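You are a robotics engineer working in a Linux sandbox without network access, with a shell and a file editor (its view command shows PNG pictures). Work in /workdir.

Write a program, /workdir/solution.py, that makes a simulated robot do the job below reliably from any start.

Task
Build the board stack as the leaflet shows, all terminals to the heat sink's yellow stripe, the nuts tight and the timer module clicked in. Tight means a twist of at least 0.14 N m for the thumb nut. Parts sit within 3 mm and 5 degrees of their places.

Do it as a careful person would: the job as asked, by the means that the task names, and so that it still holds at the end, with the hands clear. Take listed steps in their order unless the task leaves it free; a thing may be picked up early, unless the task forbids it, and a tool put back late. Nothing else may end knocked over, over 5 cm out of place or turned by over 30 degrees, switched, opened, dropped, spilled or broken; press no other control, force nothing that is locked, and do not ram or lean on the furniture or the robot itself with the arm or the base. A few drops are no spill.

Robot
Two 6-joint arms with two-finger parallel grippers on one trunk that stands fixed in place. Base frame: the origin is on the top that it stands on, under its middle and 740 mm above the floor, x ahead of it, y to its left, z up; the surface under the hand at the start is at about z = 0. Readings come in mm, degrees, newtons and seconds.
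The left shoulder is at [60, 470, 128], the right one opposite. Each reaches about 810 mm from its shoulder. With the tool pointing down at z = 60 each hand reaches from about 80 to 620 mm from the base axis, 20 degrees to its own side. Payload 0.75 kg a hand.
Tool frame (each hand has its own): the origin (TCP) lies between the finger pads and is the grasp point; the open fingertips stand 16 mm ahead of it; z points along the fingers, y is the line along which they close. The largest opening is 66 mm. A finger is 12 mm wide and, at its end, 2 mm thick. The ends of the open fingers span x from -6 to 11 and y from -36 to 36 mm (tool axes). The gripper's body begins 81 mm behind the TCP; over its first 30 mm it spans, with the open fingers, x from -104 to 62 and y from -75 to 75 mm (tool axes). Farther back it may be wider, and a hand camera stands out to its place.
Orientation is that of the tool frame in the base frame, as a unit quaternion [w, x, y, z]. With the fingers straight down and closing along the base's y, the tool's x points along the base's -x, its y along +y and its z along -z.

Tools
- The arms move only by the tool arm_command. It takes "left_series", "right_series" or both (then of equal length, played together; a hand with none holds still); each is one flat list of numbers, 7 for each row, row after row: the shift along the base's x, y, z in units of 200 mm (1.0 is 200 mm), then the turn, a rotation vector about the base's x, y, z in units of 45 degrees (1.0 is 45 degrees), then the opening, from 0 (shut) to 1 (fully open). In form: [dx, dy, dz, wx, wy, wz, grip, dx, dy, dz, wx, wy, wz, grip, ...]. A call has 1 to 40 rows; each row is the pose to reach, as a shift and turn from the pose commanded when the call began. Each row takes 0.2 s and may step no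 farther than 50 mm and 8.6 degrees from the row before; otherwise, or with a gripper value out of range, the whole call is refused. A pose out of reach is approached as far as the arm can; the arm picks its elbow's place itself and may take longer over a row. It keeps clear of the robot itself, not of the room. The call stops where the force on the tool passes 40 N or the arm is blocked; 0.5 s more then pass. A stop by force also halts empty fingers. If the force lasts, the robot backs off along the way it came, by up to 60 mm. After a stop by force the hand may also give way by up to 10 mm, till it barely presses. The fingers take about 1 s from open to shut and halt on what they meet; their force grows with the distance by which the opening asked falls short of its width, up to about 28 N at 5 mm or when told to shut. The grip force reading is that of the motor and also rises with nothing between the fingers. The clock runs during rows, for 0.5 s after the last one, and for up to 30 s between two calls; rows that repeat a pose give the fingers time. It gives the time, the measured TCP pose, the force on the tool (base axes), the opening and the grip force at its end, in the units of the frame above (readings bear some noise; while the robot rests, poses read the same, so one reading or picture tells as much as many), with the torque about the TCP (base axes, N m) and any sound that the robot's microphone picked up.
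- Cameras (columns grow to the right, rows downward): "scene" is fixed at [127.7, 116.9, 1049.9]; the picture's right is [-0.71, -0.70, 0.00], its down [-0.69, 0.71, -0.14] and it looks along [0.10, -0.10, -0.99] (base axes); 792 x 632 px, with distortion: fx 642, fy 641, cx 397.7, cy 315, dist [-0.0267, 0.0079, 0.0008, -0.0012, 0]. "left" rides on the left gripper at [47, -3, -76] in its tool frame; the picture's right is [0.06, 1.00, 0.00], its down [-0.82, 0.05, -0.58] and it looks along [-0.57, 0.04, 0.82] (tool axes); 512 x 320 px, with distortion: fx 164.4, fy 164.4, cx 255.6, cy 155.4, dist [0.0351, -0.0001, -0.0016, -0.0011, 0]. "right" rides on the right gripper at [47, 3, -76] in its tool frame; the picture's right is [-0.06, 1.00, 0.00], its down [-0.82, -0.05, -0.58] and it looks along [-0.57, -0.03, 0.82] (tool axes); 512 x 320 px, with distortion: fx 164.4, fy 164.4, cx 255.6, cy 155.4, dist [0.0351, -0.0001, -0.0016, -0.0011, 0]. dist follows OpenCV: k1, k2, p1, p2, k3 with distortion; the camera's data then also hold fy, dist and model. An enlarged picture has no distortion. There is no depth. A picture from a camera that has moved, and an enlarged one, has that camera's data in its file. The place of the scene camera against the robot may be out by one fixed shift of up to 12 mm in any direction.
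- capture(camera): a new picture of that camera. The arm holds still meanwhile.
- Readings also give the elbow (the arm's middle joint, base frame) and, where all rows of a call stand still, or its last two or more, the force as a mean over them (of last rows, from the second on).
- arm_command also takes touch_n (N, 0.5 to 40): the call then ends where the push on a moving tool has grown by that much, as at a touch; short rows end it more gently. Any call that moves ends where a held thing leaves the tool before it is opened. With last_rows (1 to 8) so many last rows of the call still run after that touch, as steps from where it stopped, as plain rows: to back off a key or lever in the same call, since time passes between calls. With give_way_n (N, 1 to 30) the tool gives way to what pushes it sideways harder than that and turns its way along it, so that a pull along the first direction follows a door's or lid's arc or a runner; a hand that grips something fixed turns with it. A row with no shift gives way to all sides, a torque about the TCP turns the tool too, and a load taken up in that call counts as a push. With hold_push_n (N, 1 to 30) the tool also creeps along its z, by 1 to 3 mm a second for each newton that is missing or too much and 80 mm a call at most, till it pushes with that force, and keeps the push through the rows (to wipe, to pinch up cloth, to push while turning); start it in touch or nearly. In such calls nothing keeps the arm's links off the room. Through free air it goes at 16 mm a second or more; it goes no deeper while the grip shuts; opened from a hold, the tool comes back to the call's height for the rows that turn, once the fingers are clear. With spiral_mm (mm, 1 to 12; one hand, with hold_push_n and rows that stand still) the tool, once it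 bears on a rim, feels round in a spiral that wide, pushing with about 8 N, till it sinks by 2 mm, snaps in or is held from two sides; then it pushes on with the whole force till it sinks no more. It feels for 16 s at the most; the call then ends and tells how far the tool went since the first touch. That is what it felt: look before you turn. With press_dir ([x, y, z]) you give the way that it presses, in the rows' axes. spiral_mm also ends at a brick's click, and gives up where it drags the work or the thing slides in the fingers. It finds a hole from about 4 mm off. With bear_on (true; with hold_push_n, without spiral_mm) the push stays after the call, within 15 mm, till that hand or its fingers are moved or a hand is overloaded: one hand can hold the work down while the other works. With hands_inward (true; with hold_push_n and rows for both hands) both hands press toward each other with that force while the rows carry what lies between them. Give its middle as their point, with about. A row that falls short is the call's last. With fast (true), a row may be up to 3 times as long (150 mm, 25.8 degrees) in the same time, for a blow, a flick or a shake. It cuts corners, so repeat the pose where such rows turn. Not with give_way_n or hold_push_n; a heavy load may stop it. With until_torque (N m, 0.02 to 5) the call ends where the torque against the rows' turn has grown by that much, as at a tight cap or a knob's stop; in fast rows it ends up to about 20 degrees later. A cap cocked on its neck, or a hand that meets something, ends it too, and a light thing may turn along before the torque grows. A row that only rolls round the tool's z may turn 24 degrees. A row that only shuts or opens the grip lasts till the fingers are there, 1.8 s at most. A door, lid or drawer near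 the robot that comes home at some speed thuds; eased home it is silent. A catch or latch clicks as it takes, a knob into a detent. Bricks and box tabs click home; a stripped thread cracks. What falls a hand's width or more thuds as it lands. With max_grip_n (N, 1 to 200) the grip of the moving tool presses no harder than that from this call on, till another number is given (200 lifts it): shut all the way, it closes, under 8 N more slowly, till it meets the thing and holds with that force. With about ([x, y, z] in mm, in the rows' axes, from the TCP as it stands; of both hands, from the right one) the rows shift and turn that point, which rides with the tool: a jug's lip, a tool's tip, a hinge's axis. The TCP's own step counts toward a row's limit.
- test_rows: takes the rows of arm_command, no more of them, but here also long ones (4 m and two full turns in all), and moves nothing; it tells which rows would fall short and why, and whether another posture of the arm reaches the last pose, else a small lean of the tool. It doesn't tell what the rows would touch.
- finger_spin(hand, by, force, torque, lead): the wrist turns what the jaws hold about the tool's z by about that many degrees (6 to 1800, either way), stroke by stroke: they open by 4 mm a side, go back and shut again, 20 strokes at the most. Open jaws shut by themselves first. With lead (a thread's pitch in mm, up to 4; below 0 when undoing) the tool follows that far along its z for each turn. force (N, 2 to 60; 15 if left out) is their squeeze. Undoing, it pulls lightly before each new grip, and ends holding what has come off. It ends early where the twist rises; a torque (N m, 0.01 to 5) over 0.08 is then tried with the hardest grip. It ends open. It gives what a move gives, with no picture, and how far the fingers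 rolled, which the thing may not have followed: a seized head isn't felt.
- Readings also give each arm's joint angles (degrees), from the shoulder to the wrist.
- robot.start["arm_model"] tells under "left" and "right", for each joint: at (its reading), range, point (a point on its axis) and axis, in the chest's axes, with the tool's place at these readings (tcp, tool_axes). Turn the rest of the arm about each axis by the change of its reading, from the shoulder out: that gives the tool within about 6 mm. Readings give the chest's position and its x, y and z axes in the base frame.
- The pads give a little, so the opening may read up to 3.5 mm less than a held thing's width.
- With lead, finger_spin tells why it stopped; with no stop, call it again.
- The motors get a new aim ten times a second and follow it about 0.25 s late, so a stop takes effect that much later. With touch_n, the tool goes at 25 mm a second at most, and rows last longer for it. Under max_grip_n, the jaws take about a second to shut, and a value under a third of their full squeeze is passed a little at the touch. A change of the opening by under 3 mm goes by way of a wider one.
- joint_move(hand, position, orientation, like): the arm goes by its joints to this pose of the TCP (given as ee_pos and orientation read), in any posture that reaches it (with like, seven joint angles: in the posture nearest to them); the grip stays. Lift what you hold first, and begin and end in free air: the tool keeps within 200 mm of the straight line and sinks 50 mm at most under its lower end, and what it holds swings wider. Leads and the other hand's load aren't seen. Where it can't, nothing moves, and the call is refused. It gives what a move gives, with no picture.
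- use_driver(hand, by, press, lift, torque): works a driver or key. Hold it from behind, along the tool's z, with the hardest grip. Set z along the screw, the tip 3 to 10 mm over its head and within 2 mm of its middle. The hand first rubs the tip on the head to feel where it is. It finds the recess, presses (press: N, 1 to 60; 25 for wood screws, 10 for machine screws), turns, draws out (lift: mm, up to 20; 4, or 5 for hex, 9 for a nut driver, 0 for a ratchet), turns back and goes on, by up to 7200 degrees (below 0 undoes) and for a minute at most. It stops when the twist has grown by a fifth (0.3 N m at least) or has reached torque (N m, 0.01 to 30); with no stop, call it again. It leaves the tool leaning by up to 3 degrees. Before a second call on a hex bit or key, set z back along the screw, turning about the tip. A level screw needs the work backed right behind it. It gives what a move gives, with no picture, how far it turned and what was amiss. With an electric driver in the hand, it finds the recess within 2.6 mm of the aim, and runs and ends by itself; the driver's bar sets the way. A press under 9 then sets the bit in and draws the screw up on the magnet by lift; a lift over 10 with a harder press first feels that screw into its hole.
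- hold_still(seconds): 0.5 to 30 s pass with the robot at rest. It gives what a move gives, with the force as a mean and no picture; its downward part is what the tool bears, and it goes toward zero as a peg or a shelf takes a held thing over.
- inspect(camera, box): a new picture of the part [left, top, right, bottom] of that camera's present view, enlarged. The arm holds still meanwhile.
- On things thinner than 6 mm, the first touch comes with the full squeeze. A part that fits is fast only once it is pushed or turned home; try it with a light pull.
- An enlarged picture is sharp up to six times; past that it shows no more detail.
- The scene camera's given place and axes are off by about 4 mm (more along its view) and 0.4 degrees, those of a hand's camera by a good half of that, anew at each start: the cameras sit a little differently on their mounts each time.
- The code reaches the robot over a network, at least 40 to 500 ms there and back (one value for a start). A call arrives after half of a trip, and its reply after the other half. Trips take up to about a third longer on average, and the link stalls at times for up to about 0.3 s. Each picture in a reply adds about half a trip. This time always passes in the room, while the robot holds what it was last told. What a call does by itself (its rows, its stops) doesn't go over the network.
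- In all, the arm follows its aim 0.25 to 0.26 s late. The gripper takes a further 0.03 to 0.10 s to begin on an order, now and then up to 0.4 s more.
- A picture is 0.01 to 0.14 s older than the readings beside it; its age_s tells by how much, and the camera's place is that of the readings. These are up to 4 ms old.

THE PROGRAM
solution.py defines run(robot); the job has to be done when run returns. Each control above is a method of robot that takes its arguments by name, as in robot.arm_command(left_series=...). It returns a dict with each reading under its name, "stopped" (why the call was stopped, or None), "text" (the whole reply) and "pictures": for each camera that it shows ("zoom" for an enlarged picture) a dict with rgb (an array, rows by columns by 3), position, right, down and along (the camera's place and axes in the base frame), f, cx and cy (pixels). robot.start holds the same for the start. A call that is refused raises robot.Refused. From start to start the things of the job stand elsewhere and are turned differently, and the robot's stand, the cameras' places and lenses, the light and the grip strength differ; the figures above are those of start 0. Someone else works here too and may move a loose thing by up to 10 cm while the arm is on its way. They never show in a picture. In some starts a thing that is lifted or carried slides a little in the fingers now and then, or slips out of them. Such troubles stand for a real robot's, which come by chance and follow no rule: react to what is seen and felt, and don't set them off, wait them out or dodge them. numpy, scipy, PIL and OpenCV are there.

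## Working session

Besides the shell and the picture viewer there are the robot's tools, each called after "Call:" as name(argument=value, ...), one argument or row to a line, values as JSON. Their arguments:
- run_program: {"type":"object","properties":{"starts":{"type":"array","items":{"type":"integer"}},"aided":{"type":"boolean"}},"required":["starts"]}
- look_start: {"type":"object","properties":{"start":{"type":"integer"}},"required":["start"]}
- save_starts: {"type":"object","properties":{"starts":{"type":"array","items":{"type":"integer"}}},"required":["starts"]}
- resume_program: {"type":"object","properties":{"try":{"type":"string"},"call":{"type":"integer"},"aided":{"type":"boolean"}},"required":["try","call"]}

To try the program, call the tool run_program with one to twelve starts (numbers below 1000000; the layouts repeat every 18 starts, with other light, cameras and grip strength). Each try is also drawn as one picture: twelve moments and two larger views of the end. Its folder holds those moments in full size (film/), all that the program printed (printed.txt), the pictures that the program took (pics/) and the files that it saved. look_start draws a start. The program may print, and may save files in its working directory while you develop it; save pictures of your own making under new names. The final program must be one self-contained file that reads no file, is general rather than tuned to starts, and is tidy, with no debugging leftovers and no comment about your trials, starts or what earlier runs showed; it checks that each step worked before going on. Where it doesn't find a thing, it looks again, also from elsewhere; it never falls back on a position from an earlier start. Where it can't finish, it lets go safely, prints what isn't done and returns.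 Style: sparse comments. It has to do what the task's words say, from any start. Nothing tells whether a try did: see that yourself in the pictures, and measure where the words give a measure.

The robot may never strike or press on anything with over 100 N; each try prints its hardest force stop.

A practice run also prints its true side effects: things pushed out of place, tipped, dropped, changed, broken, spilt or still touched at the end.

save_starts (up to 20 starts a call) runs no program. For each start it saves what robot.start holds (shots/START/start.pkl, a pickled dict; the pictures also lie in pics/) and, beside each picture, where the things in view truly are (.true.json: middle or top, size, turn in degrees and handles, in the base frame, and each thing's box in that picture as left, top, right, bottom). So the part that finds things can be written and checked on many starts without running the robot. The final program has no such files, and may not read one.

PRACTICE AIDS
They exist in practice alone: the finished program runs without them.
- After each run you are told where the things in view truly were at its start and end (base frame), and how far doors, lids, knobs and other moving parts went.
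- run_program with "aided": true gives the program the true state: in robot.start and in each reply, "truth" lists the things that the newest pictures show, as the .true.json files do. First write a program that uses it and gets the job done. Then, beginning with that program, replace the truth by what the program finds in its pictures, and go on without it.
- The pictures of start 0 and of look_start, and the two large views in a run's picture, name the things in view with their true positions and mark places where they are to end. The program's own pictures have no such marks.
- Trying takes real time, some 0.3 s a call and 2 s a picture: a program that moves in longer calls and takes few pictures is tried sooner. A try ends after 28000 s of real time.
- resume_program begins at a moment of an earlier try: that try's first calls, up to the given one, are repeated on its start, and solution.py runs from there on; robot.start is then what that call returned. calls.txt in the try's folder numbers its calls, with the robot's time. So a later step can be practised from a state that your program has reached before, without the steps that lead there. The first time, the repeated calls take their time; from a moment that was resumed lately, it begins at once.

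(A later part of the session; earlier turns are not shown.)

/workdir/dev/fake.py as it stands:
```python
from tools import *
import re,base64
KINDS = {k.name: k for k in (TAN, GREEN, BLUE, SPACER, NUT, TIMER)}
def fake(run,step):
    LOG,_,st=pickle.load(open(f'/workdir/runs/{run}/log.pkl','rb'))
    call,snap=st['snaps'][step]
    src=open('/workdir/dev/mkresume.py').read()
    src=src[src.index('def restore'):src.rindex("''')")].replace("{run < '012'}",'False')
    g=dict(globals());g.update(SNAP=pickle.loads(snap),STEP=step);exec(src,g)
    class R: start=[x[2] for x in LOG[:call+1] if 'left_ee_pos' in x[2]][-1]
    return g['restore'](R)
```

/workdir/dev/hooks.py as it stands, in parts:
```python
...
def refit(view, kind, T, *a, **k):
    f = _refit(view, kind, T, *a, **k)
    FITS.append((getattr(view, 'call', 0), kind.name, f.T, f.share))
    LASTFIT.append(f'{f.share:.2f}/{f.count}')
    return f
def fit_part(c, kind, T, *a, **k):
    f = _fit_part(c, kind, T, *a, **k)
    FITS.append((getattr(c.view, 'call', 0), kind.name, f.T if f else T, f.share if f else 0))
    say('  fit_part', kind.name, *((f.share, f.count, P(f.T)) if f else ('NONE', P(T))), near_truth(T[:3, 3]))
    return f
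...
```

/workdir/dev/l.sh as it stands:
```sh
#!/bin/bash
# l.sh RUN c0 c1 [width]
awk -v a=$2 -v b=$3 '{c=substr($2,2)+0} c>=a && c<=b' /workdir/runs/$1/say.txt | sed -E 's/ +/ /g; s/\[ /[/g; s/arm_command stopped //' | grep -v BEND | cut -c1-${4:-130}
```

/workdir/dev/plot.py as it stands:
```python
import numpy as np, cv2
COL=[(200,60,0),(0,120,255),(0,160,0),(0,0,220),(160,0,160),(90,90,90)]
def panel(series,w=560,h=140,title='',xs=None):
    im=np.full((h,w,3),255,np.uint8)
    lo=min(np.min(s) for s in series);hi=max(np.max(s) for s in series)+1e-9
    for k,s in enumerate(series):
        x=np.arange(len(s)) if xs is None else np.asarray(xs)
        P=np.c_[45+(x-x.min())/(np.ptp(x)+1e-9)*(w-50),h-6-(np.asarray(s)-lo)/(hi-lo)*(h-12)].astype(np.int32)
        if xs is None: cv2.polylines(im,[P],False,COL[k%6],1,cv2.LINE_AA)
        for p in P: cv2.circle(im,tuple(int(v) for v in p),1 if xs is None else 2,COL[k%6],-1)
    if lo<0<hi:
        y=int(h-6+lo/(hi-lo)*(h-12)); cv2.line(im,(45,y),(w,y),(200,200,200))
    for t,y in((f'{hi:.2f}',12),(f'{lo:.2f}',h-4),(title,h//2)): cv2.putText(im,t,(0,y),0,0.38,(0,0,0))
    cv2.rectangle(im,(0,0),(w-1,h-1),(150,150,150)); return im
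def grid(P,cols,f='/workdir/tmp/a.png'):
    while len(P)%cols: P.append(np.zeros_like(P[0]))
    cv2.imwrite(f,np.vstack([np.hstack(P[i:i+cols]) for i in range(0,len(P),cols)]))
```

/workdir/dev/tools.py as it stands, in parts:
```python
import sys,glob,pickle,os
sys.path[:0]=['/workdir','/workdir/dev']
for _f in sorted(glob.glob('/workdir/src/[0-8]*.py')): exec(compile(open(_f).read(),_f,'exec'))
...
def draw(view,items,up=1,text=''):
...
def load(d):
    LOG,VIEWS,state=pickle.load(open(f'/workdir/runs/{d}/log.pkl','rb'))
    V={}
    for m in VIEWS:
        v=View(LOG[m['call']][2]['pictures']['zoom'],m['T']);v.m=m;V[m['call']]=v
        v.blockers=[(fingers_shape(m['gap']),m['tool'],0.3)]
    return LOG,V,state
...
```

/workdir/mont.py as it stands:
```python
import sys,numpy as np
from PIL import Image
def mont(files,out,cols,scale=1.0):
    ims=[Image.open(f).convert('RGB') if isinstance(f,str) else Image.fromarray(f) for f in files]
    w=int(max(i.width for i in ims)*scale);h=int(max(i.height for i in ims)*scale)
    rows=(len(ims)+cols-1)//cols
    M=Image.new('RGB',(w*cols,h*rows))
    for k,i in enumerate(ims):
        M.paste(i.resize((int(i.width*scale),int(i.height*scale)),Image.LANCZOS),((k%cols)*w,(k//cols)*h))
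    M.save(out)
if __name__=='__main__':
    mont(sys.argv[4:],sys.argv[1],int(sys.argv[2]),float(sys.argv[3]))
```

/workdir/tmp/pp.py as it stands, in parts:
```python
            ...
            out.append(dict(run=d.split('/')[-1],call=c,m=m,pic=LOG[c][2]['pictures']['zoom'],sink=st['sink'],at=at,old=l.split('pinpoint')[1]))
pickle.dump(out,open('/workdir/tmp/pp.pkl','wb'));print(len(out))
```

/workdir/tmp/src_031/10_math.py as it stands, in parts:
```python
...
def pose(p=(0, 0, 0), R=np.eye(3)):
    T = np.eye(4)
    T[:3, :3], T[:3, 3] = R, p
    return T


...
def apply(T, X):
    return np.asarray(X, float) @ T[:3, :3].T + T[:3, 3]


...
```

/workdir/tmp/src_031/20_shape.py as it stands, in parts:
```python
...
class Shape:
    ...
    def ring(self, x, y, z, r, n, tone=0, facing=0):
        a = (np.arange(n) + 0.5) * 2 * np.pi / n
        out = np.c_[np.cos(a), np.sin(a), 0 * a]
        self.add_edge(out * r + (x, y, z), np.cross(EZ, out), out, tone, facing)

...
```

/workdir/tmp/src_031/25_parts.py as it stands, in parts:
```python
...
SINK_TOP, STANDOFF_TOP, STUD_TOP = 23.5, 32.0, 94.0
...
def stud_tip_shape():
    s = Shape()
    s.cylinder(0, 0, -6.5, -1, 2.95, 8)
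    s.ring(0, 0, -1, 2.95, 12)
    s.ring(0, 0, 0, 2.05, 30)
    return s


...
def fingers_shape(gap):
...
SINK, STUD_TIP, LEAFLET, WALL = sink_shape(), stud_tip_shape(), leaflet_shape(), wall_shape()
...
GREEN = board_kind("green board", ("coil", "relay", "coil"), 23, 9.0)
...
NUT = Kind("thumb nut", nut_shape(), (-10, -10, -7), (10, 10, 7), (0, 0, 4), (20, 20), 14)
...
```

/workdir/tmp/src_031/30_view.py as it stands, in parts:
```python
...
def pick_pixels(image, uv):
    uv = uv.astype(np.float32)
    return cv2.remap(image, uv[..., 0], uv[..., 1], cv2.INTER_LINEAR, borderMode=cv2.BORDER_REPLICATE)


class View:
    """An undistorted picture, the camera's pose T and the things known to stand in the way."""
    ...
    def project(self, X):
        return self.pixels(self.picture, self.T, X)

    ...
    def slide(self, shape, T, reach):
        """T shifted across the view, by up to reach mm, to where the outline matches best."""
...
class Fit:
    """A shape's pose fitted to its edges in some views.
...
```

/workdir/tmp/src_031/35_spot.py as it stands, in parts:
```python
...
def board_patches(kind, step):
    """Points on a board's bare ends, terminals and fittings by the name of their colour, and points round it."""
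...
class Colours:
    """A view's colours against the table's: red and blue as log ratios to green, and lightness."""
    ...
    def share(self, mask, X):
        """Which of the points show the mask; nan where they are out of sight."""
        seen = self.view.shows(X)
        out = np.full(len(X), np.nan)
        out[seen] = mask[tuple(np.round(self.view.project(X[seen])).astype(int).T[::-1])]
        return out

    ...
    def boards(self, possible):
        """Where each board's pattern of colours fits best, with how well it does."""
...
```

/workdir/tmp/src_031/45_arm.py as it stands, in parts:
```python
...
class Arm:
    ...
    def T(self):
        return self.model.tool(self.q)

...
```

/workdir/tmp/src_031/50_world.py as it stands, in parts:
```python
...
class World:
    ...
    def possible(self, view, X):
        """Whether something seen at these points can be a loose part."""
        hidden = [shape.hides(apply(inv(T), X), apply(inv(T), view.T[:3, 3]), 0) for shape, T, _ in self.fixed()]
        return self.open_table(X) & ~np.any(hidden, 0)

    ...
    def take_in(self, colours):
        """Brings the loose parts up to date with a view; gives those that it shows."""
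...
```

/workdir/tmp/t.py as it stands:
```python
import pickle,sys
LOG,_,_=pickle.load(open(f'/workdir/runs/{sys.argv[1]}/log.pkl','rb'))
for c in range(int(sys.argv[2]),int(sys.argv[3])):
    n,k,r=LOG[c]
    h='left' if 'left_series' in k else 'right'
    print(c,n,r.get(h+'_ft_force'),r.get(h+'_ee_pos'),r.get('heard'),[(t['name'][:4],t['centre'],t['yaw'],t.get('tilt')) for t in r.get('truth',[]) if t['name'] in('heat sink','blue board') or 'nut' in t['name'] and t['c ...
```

```bash
cd /workdir; sed -i "s/r.get('heard'),/r.get('heard'),r.get(h+'_finger_gap'),/; s/h='left' if 'left_series' in k else 'right'/h=sys.argv[4]/; s/t\['centre'\]\[2\]>96/t['centre'][2]!=94/" tmp/t.py; python3 tmp/t.py 031_start51 522 530 right | sed 's/\.0//g'; python3 tmp/t.py 031_start48 569 577 right | sed 's/\.0//g'; ls runs/031_start48 | head -20
```

```text
522 arm_command [-4.1, -6.3, -3] [331.3, -20.8, 122.6] None 18.6 [('thum', [332, -24, 111], -32, 1), ('thum', [530, -183, 7], 41, 0)]
523 arm_command [4, 7, 12.7] [333, -19.6, 112.5] None 18.6 [('thum', [334, -22, 101], -32, 4), ('thum', [530, -183, 7], 41, 0)]
524 inspect None None None None [('thum', [334, -22, 101], -32, 4), ('thum', [530, -183, 7], 41, 0)]
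525 arm_command [3.3, 2.8, 10.7] [334.5, -20, 112.5] None 18.6 [('thum', [335, -22, 101], 21, 0), ('thum', [530, -183, 7], 41, 0)]
526 inspect None None None None [('thum', [335, -22, 101], 21, 0), ('thum', [530, -183, 7], 41, 0)]
527 arm_command [0.9, 1, 0.5] [343.8, -25.9, 108.9] None 0 [('thum', [329, -22, 100], 113, 0), ('thum', [530, -183, 7], 41, 0)]
528 hold_still [1.5, 0.5, 0.5] [343.7, -26, 108.8] None 0 [('thum', [329, -22, 100], 113, 0), ('thum', [530, -183, 7], 41, 0)]
529 arm_command [-1.3, -2.2, -2.6] [341.2, -25.8, 134.2] None 0 [('thum', [329, -22, 100], 113, 0), ('thum', [530, -183, 7], 41, 0)]
569 arm_command [-0.2, 0.1, 0.3] [277.9, -75.6, 127.8] None 18.7 [('thum', [280, -70, 111], 173, 0), ('heat', [258, -10, 49], -91, 0)]
570 arm_command [0.4, 2.5, 11.6] [279.2, -75.6, 117.1] None 18.6 [('thum', [282, -71, 101], 171, 6), ('heat', [258, -10, 49], -91, 0)]
571 inspect None None None None [('thum', [282, -71, 101], 171, 6), ('heat', [258, -10, 49], -91, 0)]
572 arm_command [2.2, 0.4, 9] [282.9, -77.4, 117] None 18.2 [('thum', [284, -71, 101], -141, 1), ('heat', [258, -10, 49], -91, 0)]
573 inspect None None None None [('thum', [284, -71, 101], -142, 1), ('heat', [258, -10, 49], -91, 0)]
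574 arm_command [-1.1, 1.7, 2.3] [278.2, -79.3, 113.2] None 0 [('thum', [299, -72, 101], -153, 12), ('thum', [255, 54, 104], -98, 12), ('thum', [298, 54, 95], -92, 12), ('heat', [267, -9, 56], -90, 12)]
575 hold_still [-1.8, 1.3, 2.4] [278, -79.3, 113.2] None 0 [('thum', [299, -72, 101], -153, 12), ('thum', [254, 54, 104], -98, 12), ('thum', [297, 54, 95], -92, 12), ('heat', [267, -9, 56], -90, 12)]
576 arm_command [0.5, -0.9, -3] [278.1, -80.2, 135.9] None 0 [('thum', [280, -73, 100], -154, 0), ('heat', [257, -10, 49], -90, 0)]
calls.txt
film
film.png
log.pkl
pics
printed.txt
say.txt
solution.py
```

```bash
cd /workdir; cat > tmp/pp2.py <<'E'
import sys; sys.path.insert(0,'/workdir/dev')
from tools import *
C=pickle.load(open('/workdir/tmp/pp.pkl','rb'));ims=[]
for c in C:
    if not c['old'].startswith(' [0. 0. 0.'): continue
    m=c['m'];v=View(c['pic'],m['T'],[(fingers_shape(m['gap']),m['tool'],.3),(NUT.shape,m['tool']@m['held'][1],2)])
    tip=apply(c['sink'],(*c['at'][:2],STUD_TOP))
    f=Fit([v], STUD_TIP, pose(tip), (2, 2, 0.1, 0.1, 0.1, 0.1), 0.5, v.slide(STUD_TIP, pose(tip), 3))
    im=draw(v,[(STUD_TIP,f.T)],2); u,w=(v.project(tip)*2).astype(int)
    im=np.pad(im,((120,120),(120,120),(0,0)))[w:w+240,u:u+240].copy()
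    cv2.putText(im,f'{f.share:.2f}/{f.count}',(3,16),0,0.55,(255,255,0),1,cv2.LINE_AA);ims.append(im)
print(len(ims),len(C));mont(ims[::2][:18],'/workdir/tmp/a.png',6,0.85)
E
python3 tmp/pp2.py
```

```text
45 157
```

View /workdir/tmp/a.png

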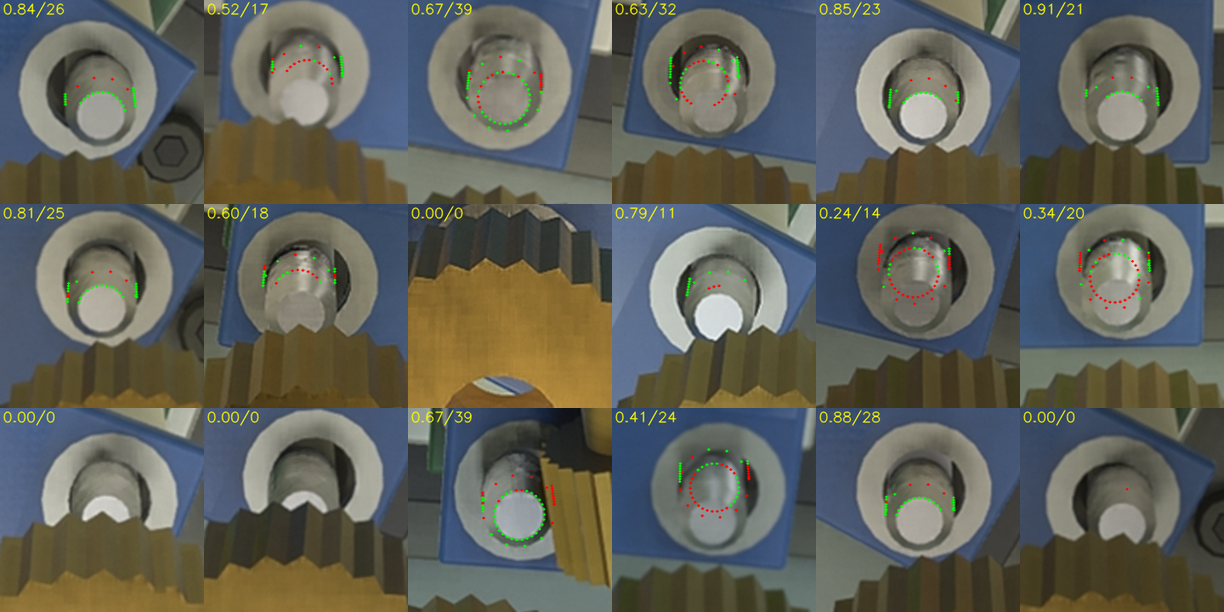

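```bash
cd /workdir; sed -n 1,60p src/20_shape.py; cat > tmp/pp3.py <<'E'
import sys; sys.path.insert(0,'/workdir/dev')
from tools import *
C=pickle.load(open('/workdir/tmp/pp.pkl','rb'));ims=[]
S=stud_tip_shape();S.ring(0,0,-7.4,6.05,48,1)
D=[];bad=0;sh=[]
for c in C:
    m=c['m'];v=View(c['pic'],m['T'],[(fingers_shape(m['gap']),m['tool'],.3),(NUT.shape,m['tool']@m['held'][1],2)])
    tip=apply(c['sink'],(*c['at'][:2],STUD_TOP))
    f=Fit([v], S, pose(tip), (2, 2, 0.1, 0.1, 0.1, 0.1), 0.5, v.slide(S, pose(tip), 3))
    g=Fit([v], STUD_TIP, f.T, (.7, .7, 0.1, 0.1, 0.1, 0.1), 0.5, v.slide(STUD_TIP, f.T, .8))
    o=Fit([v], STUD_TIP, pose(tip), (2, 2, 0.1, 0.1, 0.1, 0.1), 0.5, v.slide(STUD_TIP, pose(tip), 3))
    sh.append((f.share,f.count,g.share,g.count))
    if o.share>.68 and o.count>30: D.append(np.r_[(f.T-o.T)[:2,3],(g.T-o.T)[:2,3]])
D=np.array(D);sh=np.array(sh);print(D.std(0),np.abs(D).max(0));print(np.percentile(sh,[2,5,10,25,50,90],axis=0))
E
python3 tmp/pp3.py
```

```text
# ---------------------------------------------------------------- shapes

class Shape:
    """Boxes, upright cylinders and flat marks. Edges are sampled with an outward direction
    and a tone: 1 where the inside is brighter, -1 where darker, 0 where unknown. An edge
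    with a facing counts only when it is seen from that side. Edges are sharp within slack."""

    def __init__(self, slack=0.3):
        self.slack = slack
        self.boxes, self.cylinders, self.wedges, self.sides, self.edges = [], [], [], [], []

    def add_edge(self, X, along, out, tone=0, facing=0):
        self.edges.append(np.c_[X, 0 * X + along, 0 * X + out, np.full(len(X), tone), 0 * X + facing])

    def line(self, a, b, out, n, tone=0, facing=0):
        a, b = np.array(a, float), np.array(b, float)
        self.add_edge(a + np.outer((np.arange(n) + 0.5) / n, b - a), unit(b - a), out, tone, facing)

    def rect(self, x, y, z, lx, ly, nx, ny, tone=0, far_only=False):
        centre, u, v = np.array([x, y, z]), EX * lx / 2, EY * ly / 2
        for side, span, n in ((v, u, nx), (-v, u, nx), (u, v, ny), (-u, v, ny)):
            self.line(centre + side - span, centre + side + span, unit(side), n, tone, -side * far_only)

    def ring(self, x, y, z, r, n, tone=0, facing=0):
        a = (np.arange(n) + 0.5) * 2 * np.pi / n
        out = np.c_[np.cos(a), np.sin(a), 0 * a]
        self.add_edge(out * r + (x, y, z), np.cross(EZ, out), out, tone, facing)

    def box(self, x, y, z0, z1, lx, ly, n=0):
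        self.boxes.append(((x - lx / 2, y - ly / 2, z0), (x + lx / 2, y + ly / 2, z1)))
        for sx, sy in itertools.product((-1, 1), repeat=2) if n else ():
            corner = x + sx * lx / 2, y + sy * ly / 2
            self.line((*corner, z0), (*corner, z1), (sx, sy, 0), n)

    def cylinder(self, x, y, z0, z1, r, n=0):
        self.cylinders.append((x, y, z0, z1, r))
        self.sides += [(x, y, z0 + (z1 - z0) * (i + 0.5) / n, r) for i in range(n)]

    def include(self, other, at):
        x, y, z = at
        self.boxes += [tuple(np.add(b, at)) for b in other.boxes]
        self.cylinders += [tuple(np.add(c, (x, y, z, z, 0))) for c in other.cylinders]
        self.sides += [tuple(np.add(s, (x, y, z, 0))) for s in other.sides]
        self.edges += [e + np.r_[at, np.zeros(10)] for e in other.edges]

    def samples(self, eye):
        """Rows of point, tangent, outward direction, tone and facing, as seen from eye."""
        rows = list(self.edges)
        if self.sides:
            S = np.array(self.sides)
            d = (eye - S[:, :3]) * (1, 1, 0)
            c = np.minimum(S[:, 3] / (norm(d, axis=1) + 1e-9), 1)[:, None]
            for s in (-1, 1):
                out = unit(d) * c + s * np.cross(EZ, unit(d)) * np.sqrt(1 - c * c)
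                rows.append(np.c_[S[:, :3] + out * S[:, 3:], np.tile(EZ, (len(S), 1)), out, np.zeros((len(S), 4))])
        return np.vstack(rows)

    def hides(self, X, eye, grow=-0.15):
        """Which of the points the solids hide from eye."""
        D = eye - X
[0.44 0.43 0.01 0.02] [0.92 1.24 0.11 0.09]
[[ 0.13 13.48  0.    0.  ]
 [ 0.36 21.6   0.    0.  ]
 [ 0.43 29.    0.31  6.  ]
 [ 0.5  37.    0.78 30.  ]
 [ 0.57 46.    0.84 43.  ]
 [ 0.81 61.4   0.91 53.  ]]
```

```bash
cd /workdir; sed -i 's/^S=stud_tip_shape();/S=Shape(.45);/; s/f=Fit(\[v\], S, pose(tip), (2, 2, 0.1,/f=Fit([v], S, pose(tip), (2, 2, 0.1,/; s/v.slide(S, pose(tip), 3)/v.slide(S, pose(tip), 4)/' tmp/pp3.py; python3 tmp/pp3.py; sed -i 's/6.05,48/5.95,48/' tmp/pp3.py; python3 tmp/pp3.py
```

```text
[0.51 0.47 0.01 0.02] [0.97 1.24 0.11 0.09]
[[ 0.17  8.24  0.    0.  ]
 [ 0.54 17.8   0.    0.  ]
 [ 0.73 25.    0.21  4.6 ]
 [ 1.   30.    0.78 30.  ]
 [ 1.   35.    0.84 42.  ]
 [ 1.   48.    0.91 53.  ]]
[0.51 0.47 0.02 0.02] [1.11 1.15 0.12 0.09]
[[ 0.19  9.24  0.    0.  ]
 [ 0.92 17.8   0.    0.  ]
 [ 1.   27.    0.34  6.  ]
 [ 1.   32.    0.78 30.  ]
 [ 1.   38.    0.84 42.  ]
 [ 1.   48.    0.91 53.  ]]
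```

```bash
cd /workdir; grep -n "green\|gre\[" runs/031_start50/say.txt | sed -E 's/ +/ /g' | cut -c1-170 | head -30; grep -n "SAB\|STEP" runs/031_start50/say.txt
```

```text
241: 280.4 c168 STEP 5 green board (0, 0, 60.400000000000006)
470: 496.0 c317 FAILED Lost('no green board was found')
35:  48.1 c30 STEP 0 tan board (0, 0, 34.2)
64:  89.9 c51 STEP 1 spacer (-63, 22, 46.2)
108: 131.8 c79 STEP 2 spacer (-63, -22, 46.2)
131: 149.8 c91 SABOTAGE spacer 7 11
173: 202.0 c121 STEP 3 spacer (63, 22, 46.2)
206: 243.6 c144 STEP 4 spacer (63, -22, 46.2)
241: 280.4 c168 STEP 5 green board (0, 0, 60.400000000000006)
```

```bash
cd /workdir; cat > tmp/t2.py <<'E'
import sys; sys.path.insert(0,'/workdir/dev')
from tools import *
LOG,V,st=load('031_start50');ims=[]
for c,(n,k,r) in enumerate(LOG):
    if r.get('pictures') and n!='arm_command' and any(t['name']=='green board' for t in r.get('truth',[])) and (c==0 or c>165):
        t=[t for t in r['truth'] if t['name']=='green board'][0];print(c,n,k,t.get('box'), V[c].T[:3,3] if c in V else '')
        for p in r['pictures'].values():
            im=cv2.resize(np.array(p['rgb']),(512,320));cv2.putText(im,str(c),(3,16),0,0.6,(255,0,0),2);ims.append(im)
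mont(ims[:12],'/workdir/tmp/a.png',3,0.8)
E
python3 tmp/t2.py
```

```text
Traceback (most recent call last):
  File "/workdir/tmp/t2.py", line 9, in <module>
    mont(ims[:12],'/workdir/tmp/a.png',3,0.8)
    ~~~~^^^^^^^^^^^^^^^^^^^^^^^^^^^^^^^^^^^^^
  File "/workdir/mont.py", line 5, in mont
    w=int(max(i.width for i in ims)*scale);h=int(max(i.height for i in ims)*scale)
          ~~~^^^^^^^^^^^^^^^^^^^^^^
ValueError: max() iterable argument is empty
```

View /workdir/tmp/a.png

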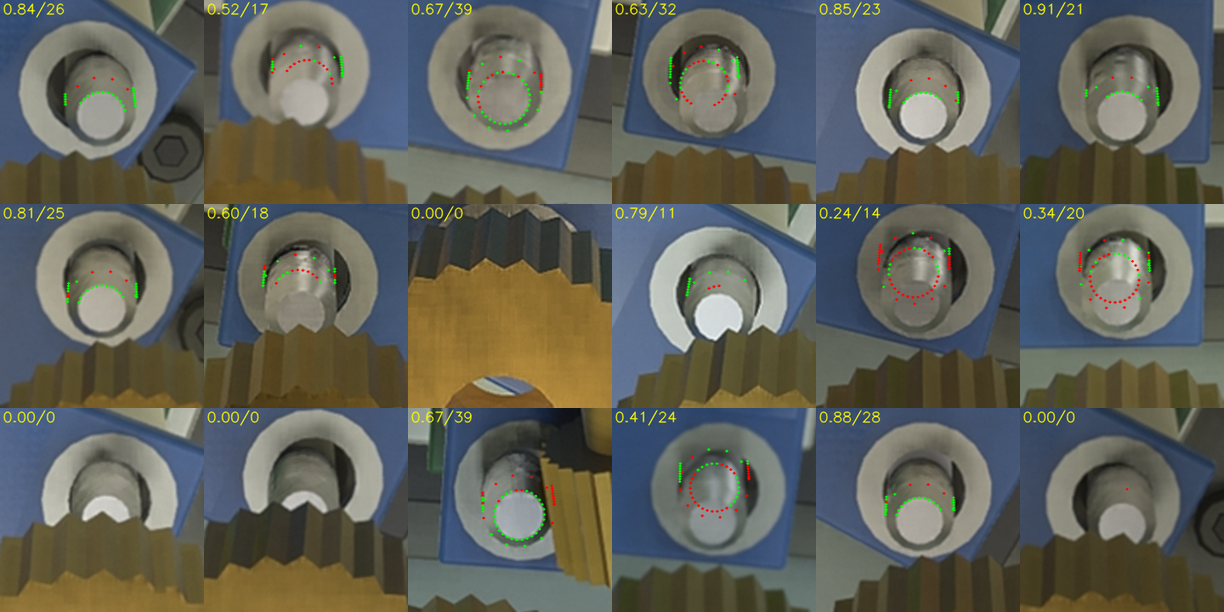

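```bash
cd /workdir; cat > tmp/t2.py <<'E'
import sys; sys.path.insert(0,'/workdir/dev')
from tools import *
LOG,V,st=load('031_start50');ims=[]
print(st['sink'][:3,3],[ (t['name'],t['centre']) for t in LOG[0][2].get('truth',[]) if 'sink' in t['name'] or 'board' in t['name']])
p=np.array([30,287,18.])
for c,v in V.items():
    uv=v.project(p)
    if c>165 and (uv>0).all() and (uv<v.size).all():
        print(c,v.T[:3,3],uv);im=v.rgb.copy();cv2.putText(im,str(c),(3,16),0,0.6,(255,0,0),2);ims.append(im)
ims.append(cv2.resize(np.array(LOG[170][2]['pictures']['scene']['rgb']),(401,320)))
mont(ims[-9:],'/workdir/tmp/a.png',3,0.8)
E
python3 tmp/t2.py
```

```text
[256.98  90.85   0.  ] [('stacking board', [331.0, 346.0, 21.0]), ('stacking board', [30.0, 287.0, 18.0]), ('stacking board', [195.0, 320.0, 23.0])]
184 [ 70.94 330.76 383.89] [321.86 165.64]
194 [-101.71  328.23  384.72] [ 98.78 213.11]
196 [-99.13 156.96 380.34] [ 43.68 228.53]
261 [151.29 241.75 383.84] [419.07 160.47]
263 [-16.09 239.8  382.3 ] [310.43 241.65]
275 [149.01 413.32 380.13] [477.74 125.25]
```

View /workdir/tmp/a.png

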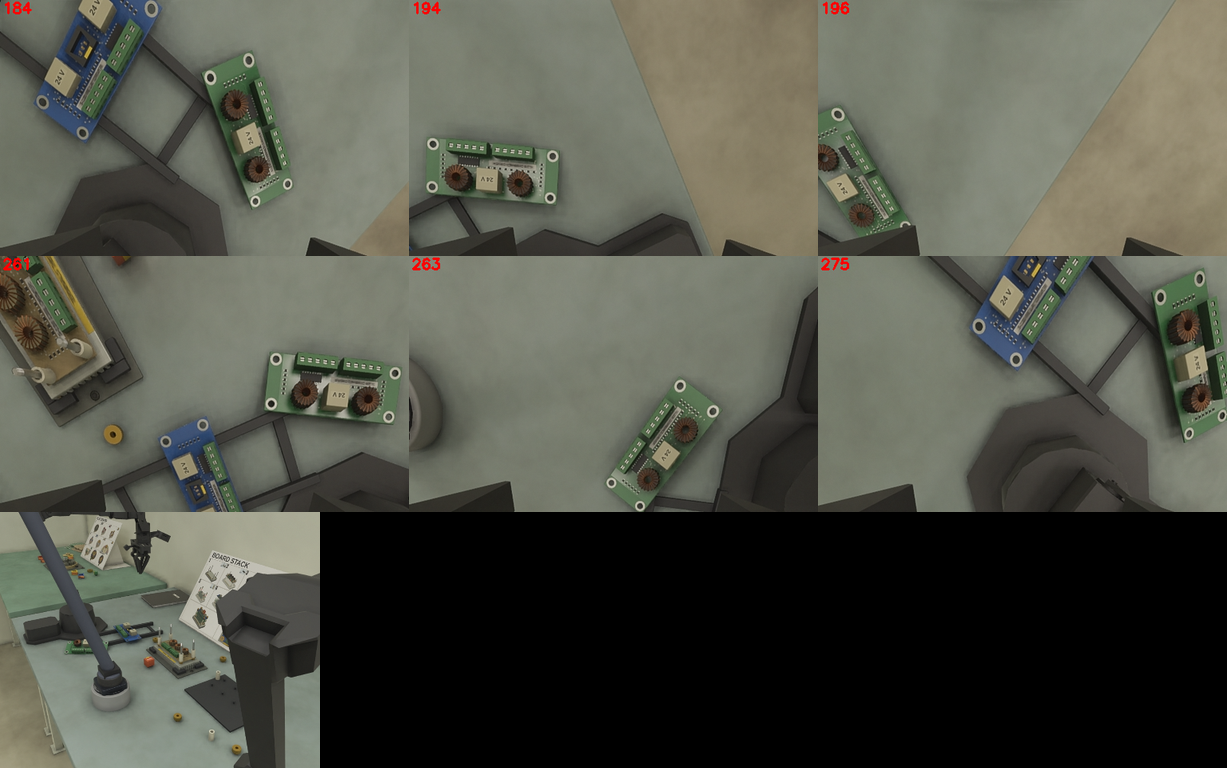

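```bash
cd /workdir; cat > tmp/t2.py <<'E'
import sys; sys.path.insert(0,'/workdir/dev')
from fake import *
LOG,V,st=load('031_start50');j=fake('031_start50',5)
for c in (184,194,261,263):
    v=V[c];C=Colours(v,v.m['table'])
    print(c,v.m['table'],[(round(float(s),2),p.kind.name,p.p) for s,p in C.boards(lambda X: np.ones(len(X)))],[(round(float(s),2),p.kind.name) for s,p in C.boards(lambda X: j.world.possible(v,X))])
    T=[p.T for s,p in C.boards(lambda X: np.ones(len(X))) if p.kind is GREEN][0]
    f=fit_part(C,GREEN,T);print(f.share)
    for name,X in board_patches(GREEN,3)[0].items():
        uv=v.project(apply(f.T,X))[None]
        print('  ',getattr(name,'name',name),[np.percentile(pick_pixels(ch,uv),[25,50,75]) for ch in (C.red,C.blue,C.light)],np.nanmean(C.share(C.masks[name],apply(f.T,X))).round(2))
E
python3 tmp/t2.py
```

```text
184 [106. 110.  97.] [(0.72, 'blue board', array([196., 324.,   9.])), (0.71, 'green board', array([ 32., 292.,   9.])), (0.26, 'tan board', array([ 40., 284.,   9.]))] [(0.72, 'blue board'), (0.71, 'green board'), (0.26, 'tan board')]
0.8739495798319328
   green board [array([-0.24, -0.18, -0.03]), array([-0.22, -0.16, -0.05]), array([-0.01,  0.07,  0.14])] 0.6
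   terminals [array([-0.22, -0.2 , -0.13]), array([-0.22, -0.21, -0.15]), array([-0.08,  0.01,  0.03])] 0.8
   relay [array([0.09, 0.09, 0.09]), array([-0.1 , -0.09, -0.09]), array([0.44, 0.44, 0.45])] 1.0
   coil [array([0.25, 0.3 , 0.37]), array([-0.21, -0.14, -0.11]), array([-0.54, -0.35, -0.26])] 0.91
194 [106. 110.  97.] [(0.68, 'green board', array([ 28., 288.,   9.])), (0.3, 'tan board', array([ 24., 288.,   9.]))] [(0.68, 'green board'), (0.3, 'tan board')]
0.8387096774193549
   green board [array([-0.19, -0.11, -0.01]), array([-0.18, -0.11, -0.03]), array([0.04, 0.06, 0.18])] 0.46
   terminals [array([-0.22, -0.21, -0.12]), array([-0.23, -0.22, -0.15]), array([-0.04, -0.02,  0.02])] 0.78
   relay [array([0.09, 0.09, 0.1 ]), array([-0.1 , -0.09, -0.09]), array([0.4 , 0.4 , 0.41])] 1.0
   coil [array([0.22, 0.3 , 0.37]), array([-0.21, -0.14, -0.1 ]), array([-0.53, -0.43, -0.27])] 0.79
261 [106. 110.  97.] [(0.67, 'green board', array([ 28., 292.,   9.])), (0.51, 'blue board', array([192., 320.,   9.])), (0.48, 'tan board', array([260.,  84.,   9.]))] [(0.67, 'green board'), (0.51, 'blue board'), (0.28, 'tan board')]
0.8174273858921162
   green board [array([-0.19, -0.14, -0.01]), array([-0.18, -0.13, -0.04]), array([0.05, 0.07, 0.15])] 0.53
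   terminals [array([-0.22, -0.21, -0.13]), array([-0.23, -0.22, -0.16]), array([-0.04, -0.  ,  0.03])] 0.76
   relay [array([0.09, 0.09, 0.1 ]), array([-0.09, -0.09, -0.08]), array([0.42, 0.43, 0.43])] 1.0
   coil [array([0.25, 0.31, 0.37]), array([-0.19, -0.14, -0.1 ]), array([-0.53, -0.4 , -0.22])] 0.87
263 [106. 110.  97.] [(0.74, 'green board', array([ 32., 288.,   9.])), (0.25, 'tan board', array([  4., 304.,   9.]))] [(0.74, 'green board'), (0.25, 'tan board')]
0.950207468879668
   green board [array([-0.19, -0.16, -0.03]), array([-0.18, -0.16, -0.04]), array([0.  , 0.05, 0.1 ])] 0.59
   terminals [array([-0.21, -0.2 , -0.12]), array([-0.22, -0.21, -0.15]), array([-0.07, -0.05,  0.01])] 0.74
   relay [array([0.09, 0.09, 0.09]), array([-0.11, -0.1 , -0.1 ]), array([0.37, 0.37, 0.38])] 1.0
   coil [array([0.21, 0.27, 0.34]), array([-0.18, -0.14, -0.1 ]), array([-0.54, -0.45, -0.4 ])] 0.84
```

```bash
cd /workdir; dev/l.sh 031_start50 168 186 200; cat >> tmp/t2.py <<'E'
print([(p.kind.name,p.p.round(),p.fitted) for p in j.world.parts])
v=V[184];C=Colours(v,v.m['table']);print([(p.kind.name,p.p.round()) for p in j.world.take_in(C)])
E
python3 tmp/t2.py | tail -2
```

```text
 280.4 c168 sink 0.88 150 off [-0.09 0.09 -0.42 0.26 0.1 0.34] res [-0.4 0.42 0.56 -0.22 -0.07 -0.29]
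 280.4 c168 DONE 4 spacer
 280.4 c168 STEP 5 green board (0, 0, 60.400000000000006)
 283.3 c169 move right [305. -418. 210.] [-0.54 2.07 4.72 0.19 -0.91 0.17]
 283.3 c170 SCENE
 283.3 c170 saw blu[200. 336.] tim[164. 94.] thu[259. 224.] thu[378. 2.] thu[105. -154.] spa[301. -66.] spa[134. -248.]
 283.3 c171 SCENE
 283.3 c171 saw blu[200. 336.] tan[4. 288.] tim[164. 94.] thu[259. 224.] thu[378. 2.] thu[105. -154.] spa[301. -66.] spa[134. -248.]
 291.4 c173 grip 66.00 -> 66.10 0.00
 291.4 c173 move left [202. 152. 296.] [2.33 2.66 3.57 0.25 -0.38 -0.51]
 291.4 c174 saw blu[192. 320.] tim[162. 93.] thu[261. 225.]
 294.0 c175 move left [393. 246. 283.] [-0.06 3.08 4.72 0.15 -0. -0.11]
 294.0 c176 saw thu[261. 224.]
 296.6 c177 move left [202. 102. 271.] [0.79 4.95 2.09 -0.12 -0.49 -0.14]
 296.6 c178 saw tim[163. 92.] thu[159. -307.] spa[299. -80.] spa[133. -258.]
 299.2 c179 move left [49. 184. 296.] [1.44 1.65 2.5 -0.3 -0.06 0.12]
 299.2 c180 saw blu[196. 324.] spa[73. 236.] spa[96. 275.]
 302.0 c181 move left [202. 322. 296.] [1.03 3.21 1.87 0.18 -0.3 -0.18]
 302.0 c182 saw blu[192. 320.] thu[260. 225.]
 304.6 c183 move left [49. 354. 296.] [2.73 6.16 3.58 -0.77 0.11 0.26]
 304.6 c184 saw blu[196. 324.]
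 307.2 c185 move left [48. 133. 258.] [2.07 2.41 6.26 0.16 -0.12 0.16]
 307.2 c186 saw tim[164. 91.]
[('blue board', array([200., 336.,   9.]), False), ('timer module', array([164.,  94.,  16.]), False), ('thumb nut', array([259., 224.,   9.]), False), ('thumb nut', array([378.,   1.,   9.]), False), ('thumb nut', array([ 105., -154.,    9.]), False), ('spacer', array([301., -66.,  14.]), False), ('spacer', array([ 134., -248.,   14.]), False), ('spacer', array([ 394., -136.,   14.]), False)]
[('blue board', array([196., 324.,   9.])), ('green board', array([ 32., 292.,   9.]))]
```

```bash
cd /workdir; dev/l.sh 031_start45 384 408 150 | grep -v "saw\|grip 66"; echo; dev/l.sh 031_start45 738 748 150 | grep -v "saw\|grip 66"
```

```text
 778.2 c384 move left [415. 18. 117.] [-1.25 2.27 0.73 0.15 -0.03 0.04]
 778.2 c385 fit_part thumb nut 1.00 69 [410.5 0.6 7.6] yaw 0.0 tilt 0.0 TRUTH thumb nut [430.0, 5.0, 7.0] yaw -150.0 tilt 0
 778.2 c385 examined [410.5 0.6 7.6] yaw 0.0 tilt 0.0 TRUTH thumb nut [430.0, 5.0, 7.0] yaw -150.0 tilt 0
 778.2 c385 plan thumb nut [410. 1. 8.] left 18.36 stopover leans 19 20 [418. 206. 20.]
 782.4 c386 grip 34.00 -> 33.90 0.10
 784.3 c387 move left [412. 7. 48.] [-1.79 1.47 1.18 -0.04 -0.01 -0.27]
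 787.0 c388 settle [-1.2 0.8 0.1 0.2 -0.1 -0. ] elbow 44
 787.0 c389 examined [410.9 0.1 7.5] yaw 0.0 tilt 0.0 1.00/80 TRUTH thumb nut [430.0, 5.0, 7.0] yaw -150.0 tilt 0
 789.5 c390 glide [-0.5 -0.3 6.1 -0.3 -0. -0.5] F [-2.4, 2.2, 6.5] gap 33.90
 800.4 c394 settle [1.2 -0.5 7.3 -0.5 -0.2 0.2] elbow 45
 800.4 c394 TROUBLE Trouble('the fingers did not get round the thumb nut') 
 804.0 c396 grip 45.90 -> 45.40 0.10
 806.3 c397 glide [-0.2 3.1 -16.8 1.5 0.8 0.2] F [1.2, -1.4, -2.5] gap 45.80
 807.8 c398 glide [-2. 2.3 -16.9 1.3 0.9 0.2] F [-0.4, -0.8, -3.3] gap 45.80
 807.8 c398 plan thumb nut [211. -385. 9.] right 12.01 stopover leans 0 0 [210. 26. 22.]
 811.4 c399 move left [304. 418. 210.] [-2.31 -0.39 -4.26 0.18 -1.33 0.13]
 815.6 c401 move right [211. -382. 79.] [-0.51 -0.73 0.95 -0.24 -0.18 -0.03]
 815.6 c402 fit_part thumb nut 0.95 99 [196.7 -385. 6.8] yaw 0.0 tilt 0.2 TRUTH thumb nut [231.0, -388.0, 7.0] yaw -118.0 tilt 0
 815.6 c402 examined [196.7 -385. 6.8] yaw 0.0 tilt 0.2 TRUTH thumb nut [231.0, -388.0, 7.0] yaw -118.0 tilt 0
 815.6 c402 plan thumb nut [197. -385. 7.] right 12.92 stopover leans 0 0 [214. 25. 22.]
 818.5 c403 grip 34.00 -> 34.00 0.00
 821.6 c404 move right [199. -386. 49.] [-1.73 0.19 1.4 0.16 0.01 -0.37]
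 824.3 c405 settle [-1.1 -0.9 2.1 0. -0.1 -0.4] elbow 137
 824.3 c406 examined [197.1 -384.7 7.1] yaw 0.0 tilt 0.2 1.00/105 TRUTH thumb nut [231.0, -388.0, 7.0] yaw -118.0 tilt 0
 826.9 c407 glide [-1.1 -1.4 0.3 0.1 -0.2 -0.1] F [0.6, -0.9, 3.1] gap 34.00
 828.4 c408 grip 0.00 -> 18.50 25.90

1646.0 c738 examined [410.4 1.2 7.6] yaw -0.0 tilt 0.0 0.98/103 TRUTH thumb nut [430.0, 5.0, 7.0] yaw -150.0 tilt 0
1646.0 c738 plan thumb nut [410. 1. 8.] left 20.93 stopover leans 30 30 [134. -37. 22.]
1650.2 c739 grip 34.00 -> 33.80 0.10
1651.9 c740 move left [412. 4. 50.] [2.08 -0.11 -0.09 0.04 -0.33 0.1 ]
1654.6 c741 settle [-0.4 2. -4.6 0.5 0. -0.1] elbow 39
1654.6 c742 examined [410.4 1.6 7.5] yaw 0.0 tilt 0.0 0.96/109 TRUTH thumb nut [430.0, 5.0, 7.0] yaw -150.0 tilt 0
1657.1 c743 glide [-0.2 0.2 5.7 -0.4 -0. -0.1] F [2.5, 3.1, 11.2] gap 33.80
1667.9 c747 settle [2.2 0.9 6.4 -0.4 -0.3 0.2] elbow 40
1667.9 c747 TROUBLE Trouble('the fingers did not get round the thumb nut') 
```

```bash
cd /workdir; dev/l.sh 031_start48 178 262 150 | grep -v "saw\|grip 66\|settle\|SCENE\|fit_part"
```

```text
 259.6 c178 glide [-1.2 -2.1 0.2 -0.3 0.4 -0.2] F [-0.4, -0.8, -4.1] gap 49.50
 259.6 c178 SABOTAGE green board 3 19
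 265.7 c180 TROUBLE Slip('the green board has fallen') 
 268.3 c182 glide [0.2 -0.7 -0.4 -0.2 -0.2 0. ] F [-2.3, 4.9, -1.3] gap 0.00
 270.9 c183 move left [304. 418. 210.] [-1.18 0.4 0.62 0.2 -0.07 -0.06]
 270.9 c184 newcomers green board [452. -1305.] [648. -997.] [226. 212.] [153. 212.] [76. 237.] [-20. 241.]
 276.6 c186 move left [243. 186. 198.] [-0.3 -1.1 1.3 -0.26 -0.26 -0.33]
 280.7 c188 move left [243. 186. 199.] [0.31 -0.81 0.03 -0. -0.09 0.02]
 283.2 c190 move left [208. 185. 278.] [-0.04 -0.89 -0.09 -0.22 -0.09 0.26]
 287.4 c192 move left [209. 185. 278.] [-0.61 -1.57 0.09 -0.14 -0.07 -0.23]
 289.4 c194 move left [136. 185. 198.] [-1.59 -0.58 -0.81 -0.14 0.25 -0.18]
 293.1 c196 move left [135. 185. 197.] [-1.05 -0.77 -0.53 -0.16 0.13 -0. ]
 295.1 c198 move left [136. 185. 278.] [0.36 -0.21 -0.18 -0.37 -0.28 0.15]
 298.9 c200 move left [137. 186. 278.] [-0.48 -1.48 0.36 -0.07 0.15 0.12]
 300.9 c202 move left [55. 218. 213.] [-0.52 -0.26 0.87 -0.47 -0.07 0.07]
 300.9 c203 examined [14.5 237.2 0.3] yaw 158.4 tilt 6.2 TRUTH stacking board [19.0, 223.0, 9.0] yaw 160.0 tilt 0
 300.9 c203 plan green board [15. 237. 0.] left 3.65 leans 10 10 [247. -1. 81.]
 304.9 c204 move left [17. 232. 96.] [-1.78 0.13 0.33 -0.04 0.12 -0.04]
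 304.9 c205 examined [14.7 237. 0.5] yaw 158.4 tilt 0.5 0.93/183 TRUTH stacking board [19.0, 223.0, 9.0] yaw 160.0 tilt 0
 304.9 c205 plan green board [15. 237. 0.] left 1.31 leans 9 10 [247. -1. 81.]
 306.5 c206 move left [14. 239. 48.] [-0.1 0.31 0.49 0.23 -0.21 0.23]
 308.9 c208 examined [15. 237.3 0.4] yaw 158.5 tilt 0.3 0.94/174 TRUTH stacking board [19.0, 223.0, 9.0] yaw 160.0 tilt 0
 310.8 c209 glide [-0.9 0.5 -1.2 -0.1 -0.3 -0. ] F [-0.7, -0.6, 3.3] gap 66.10
 312.5 c210 grip 0.00 -> 49.50 32.70
 313.9 c211 glide [0.6 -1.8 0.5 -0.2 -0.3 0.3] F [-0.1, 0.0, -5.2] gap 49.50
 317.0 c212 STOPPED in row 12 (left hand): the held thing left the tool; the commanded pose is now the measured one
 317.0 c212 SOUND heard: thud
 317.0 c212 TROUBLE Slip('the green board has fallen') 
 319.6 c214 glide [-0.7 1.9 1.6 -0.5 -0.1 -0.1] F [1.3, -0.3, -3.7] gap 0.10
 322.6 c215 move left [304. 418. 210.] [-3.05 2.92 5.81 0.27 -0.53 -0.14]
 322.6 c216 newcomers green board [192. 228.] [55. 207.]
 328.0 c218 move left [202. 214. 219.] [-2.18 0.28 5.07 -0.68 -0.77 -0.68]
 332.4 c220 move left [200. 215. 224.] [-0.77 -1.02 0.16 0.07 -0.48 -0.38]
 336.1 c222 move left [149. 242. 299.] [-2.78 1.36 6.03 -0.78 0.19 -0.39]
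 340.2 c224 move left [147. 244. 305.] [-2.69 -0.48 0.75 0.01 0.49 -0.35]
 342.8 c226 move left [36. 239. 198.] [-3.49 2.06 6.22 -0.17 0.86 -0.57]
 342.8 c227 examined [85.1 170.5 -0.7] yaw -168.0 tilt 6.3 TRUTH stacking board [91.0, 158.0, 9.0] yaw -167.0 tilt 0
 342.8 c227 plan green board [85. 171. -1.] left 1.13 leans 12 10 [247. -1. 81.]
 347.2 c228 move left [92. 167. 95.] [-2.71 1.94 4.93 -0.51 0.16 -0.14]
 347.2 c229 examined [85.3 170.8 0.3] yaw -167.6 tilt 0.4 0.90/183 TRUTH stacking board [91.0, 158.0, 9.0] yaw -167.0 tilt 0
 347.2 c229 plan green board [85. 171. 0.] left 0.85 leans 9 10 [247. -1. 81.]
 348.9 c230 move left [84. 172. 48.] [-2.91 2.03 4.04 -0.5 0.37 -0.08]
 351.3 c232 examined [85.4 170.9 0.8] yaw -167.7 tilt 0.4 0.92/181 TRUTH stacking board [91.0, 158.0, 9.0] yaw -167.0 tilt 0
 353.3 c233 glide [-1. 1.5 1.5 -0.3 0.3 0.1] F [0.5, -1.0, 3.3] gap 65.70
 357.4 c235 grip 0.00 -> 49.60 33.00
 359.1 c236 glide [-0.2 -0.5 2.2 -0.2 0.1 0.1] F [-0.5, -0.2, -4.6] gap 49.60
 361.7 c237 STOPPED in row 10 (left hand): the held thing left the tool; the commanded pose is now the measured one
 361.7 c237 SOUND heard: thud
 361.7 c237 TROUBLE Slip('the green board has fallen') 
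 364.3 c239 glide [-1.6 2.4 1.2 -0. -0.2 -0.3] F [1.2, 0.1, -2.1] gap 0.20
 366.9 c240 move left [304. 418. 210.] [-2.05 1.1 8.96 0.47 -0.69 -0.35]
 366.9 c241 newcomers green board [174. 72.]
 372.3 c243 move left [201. 90. 216.] [-3.18 0.18 7.43 0.15 -0.6 -0.74]
 372.3 c244 examined [173.5 87. 8.6] yaw -117.0 tilt 14.7 TRUTH stacking board [179.0, 78.0, 16.0] yaw -116.0 tilt 15
 372.3 c244 plan green board [174. 87. 9.] left 1.34 leans 14 0 [247. 2. 80.]
 375.6 c245 move left [160. 97. 102.] [-3.05 0.88 4.95 1.12 0.04 -0.12]
 375.6 c246 examined [173.8 87.2 7.9] yaw -117.1 tilt 15.0 0.89/217 TRUTH stacking board [179.0, 78.0, 16.0] yaw -116.0 tilt 15
 375.6 c246 plan green board [174. 87. 8.] left 0.76 leans 14 0 [247. 2. 80.]
 377.9 c247 move left [163. 96. 53.] [-2.23 1.21 6.63 1.12 0.11 -0.24]
 380.3 c249 examined [174.1 87.4 8.9] yaw -117.1 tilt 14.9 0.92/199 TRUTH stacking board [179.0, 78.0, 16.0] yaw -116.0 tilt 15
 382.3 c250 glide [-1.5 0.4 2.5 0.8 0. 0.2] F [0.2, 0.1, 2.3] gap 65.90
 388.9 c253 grip 0.00 -> 49.40 32.60
 391.3 c254 glide [-0.3 0.4 2.6 -0.1 0.2 0.1] F [-0.7, -1.4, -4.6] gap 49.40
 393.4 c255 move left [247. 2. 148.] [0.24 0.87 4.58 -0.38 -0.25 0.22]
 393.4 c256 held [2.52 -2.07 22.88] tilt 0.37 z 129.72 0.86/157 0.86/156 0.62/111 0.40/80 0.44/
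 400.6 c259 glide [0.3 -0.3 1.9 -0.2 -0.1 0.1] F [0.3, 0.7, 2.1] gap 49.40
 402.5 c260 glide [0.2 -0.5 1.5 -0.2 -0.1 -0.2] F [0.5, 0.0, 1.8] gap 49.40
 403.6 c261 grip 61.40 -> 61.40 0.00
 405.0 c262 glide [0. 1.5 -6.2 0.8 0.1 0.4] F [0.0, -0.8, -3.0] gap 61.40
```

```bash
cd /workdir; ls runs | sed 's/_start.*//' | uniq -c | awk '{printf "%s:%s ",$2,$1}'; echo; grep -B3 "Slip(" runs/0{19,2[0-9]}*/say.txt | grep "left the tool\|Slip(" | sed -E 's/ +/ /g; s/runs.//; s/.say.txt//; s/arm_command stopped//' | cut -c1-110
```

```text
003:1 004:1 005:2 006:1 007:6 008:1 009:1 010:1 011:3 012:1 013:1 014:1 015:1 016:1 017:1 018:12 019:8 020:1 021:1 022:8 023:12 024:1 025:12 026:12 027:1 028:12 029:1 030:6 031:8 
019_start0: 106.2 c69 TROUBLE Slip('the spacer is not in its place') 0.94/73 0.91/71 0.92/72
019_start0: 354.9 c223 TROUBLE Slip('the spacer is not in its place') 0.91/73 0.92/71 0.85/67
019_start2: 189.6 c113 TROUBLE Slip('the spacer is not in its place') 0.91/70 0.88/67 0.91/69
019_start3: 98.6 c73 TROUBLE Slip('the spacer is not in its place') 0.90/69 0.91/70 0.83/65
019_start5: 119.9 c69 TROUBLE Slip('the spacer is not in its place') 0.94/73 0.97/75 0.91/71
019_start6: 125.7 c76 TROUBLE Slip('the spacer is not in its place') 0.87/68 0.87/67 0.87/67
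019_start6: 229.8 c136 TROUBLE Slip('the spacer is not in its place') 0.95/72 0.92/71 0.93/71
019_start8: 242.1 c131 TROUBLE Slip('the spacer is not in its place') 0.92/72 0.92/71 0.91/70
019_start9: 122.7 c87 TROUBLE Slip('the spacer is not in its place') 0.88/68 0.87/67 0.86/66
022_start4- 222.9 c144 STOPPED  in row 15 (left hand): the held thing left the tool; the commanded pose is now
022_start4: 225.8 c146 TROUBLE Slip('the green board slipped out of the fingers') 
023_start3- 265.2 c155 STOPPED  in row 8 (left hand): the held thing left the tool; the commanded pose is now 
023_start3: 267.8 c157 TROUBLE Slip('the green board slipped out of the fingers') 
025_start18- 480.4 c288 STOPPED  in row 10 (left hand): the held thing left the tool; the commanded pose is no
025_start18: 483.7 c290 TROUBLE Slip('the thumb nut slipped out of the fingers') 
025_start25:1036.3 c470 TROUBLE Slip('the thumb nut is not in its place') 0.25/26 0.31/32 0.38/40 0.28/29
025_start33- 820.5 c432 STOPPED  in row 13 (right hand): the held thing left the tool; the commanded pose is n
025_start33: 823.4 c434 TROUBLE Slip('the thumb nut slipped out of the fingers') 
025_start35- 680.2 c348 STOPPED  in row 14 (left hand): the held thing left the tool; the commanded pose is no
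025_start35: 684.1 c350 TROUBLE Slip('the thumb nut slipped out of the fingers') 
026_start35- 64.3 c39 STOPPED  in row 12 (left hand): the held thing left the tool; the commanded pose is now 
026_start35: 64.3 c39 TROUBLE Slip('the tan board slipped out of the fingers') 
028_start38- 627.3 c323 STOPPED  in row 12 (left hand): the held thing left the tool; the commanded pose is no
028_start38: 627.3 c323 TROUBLE Slip('the thumb nut has fallen') 
```

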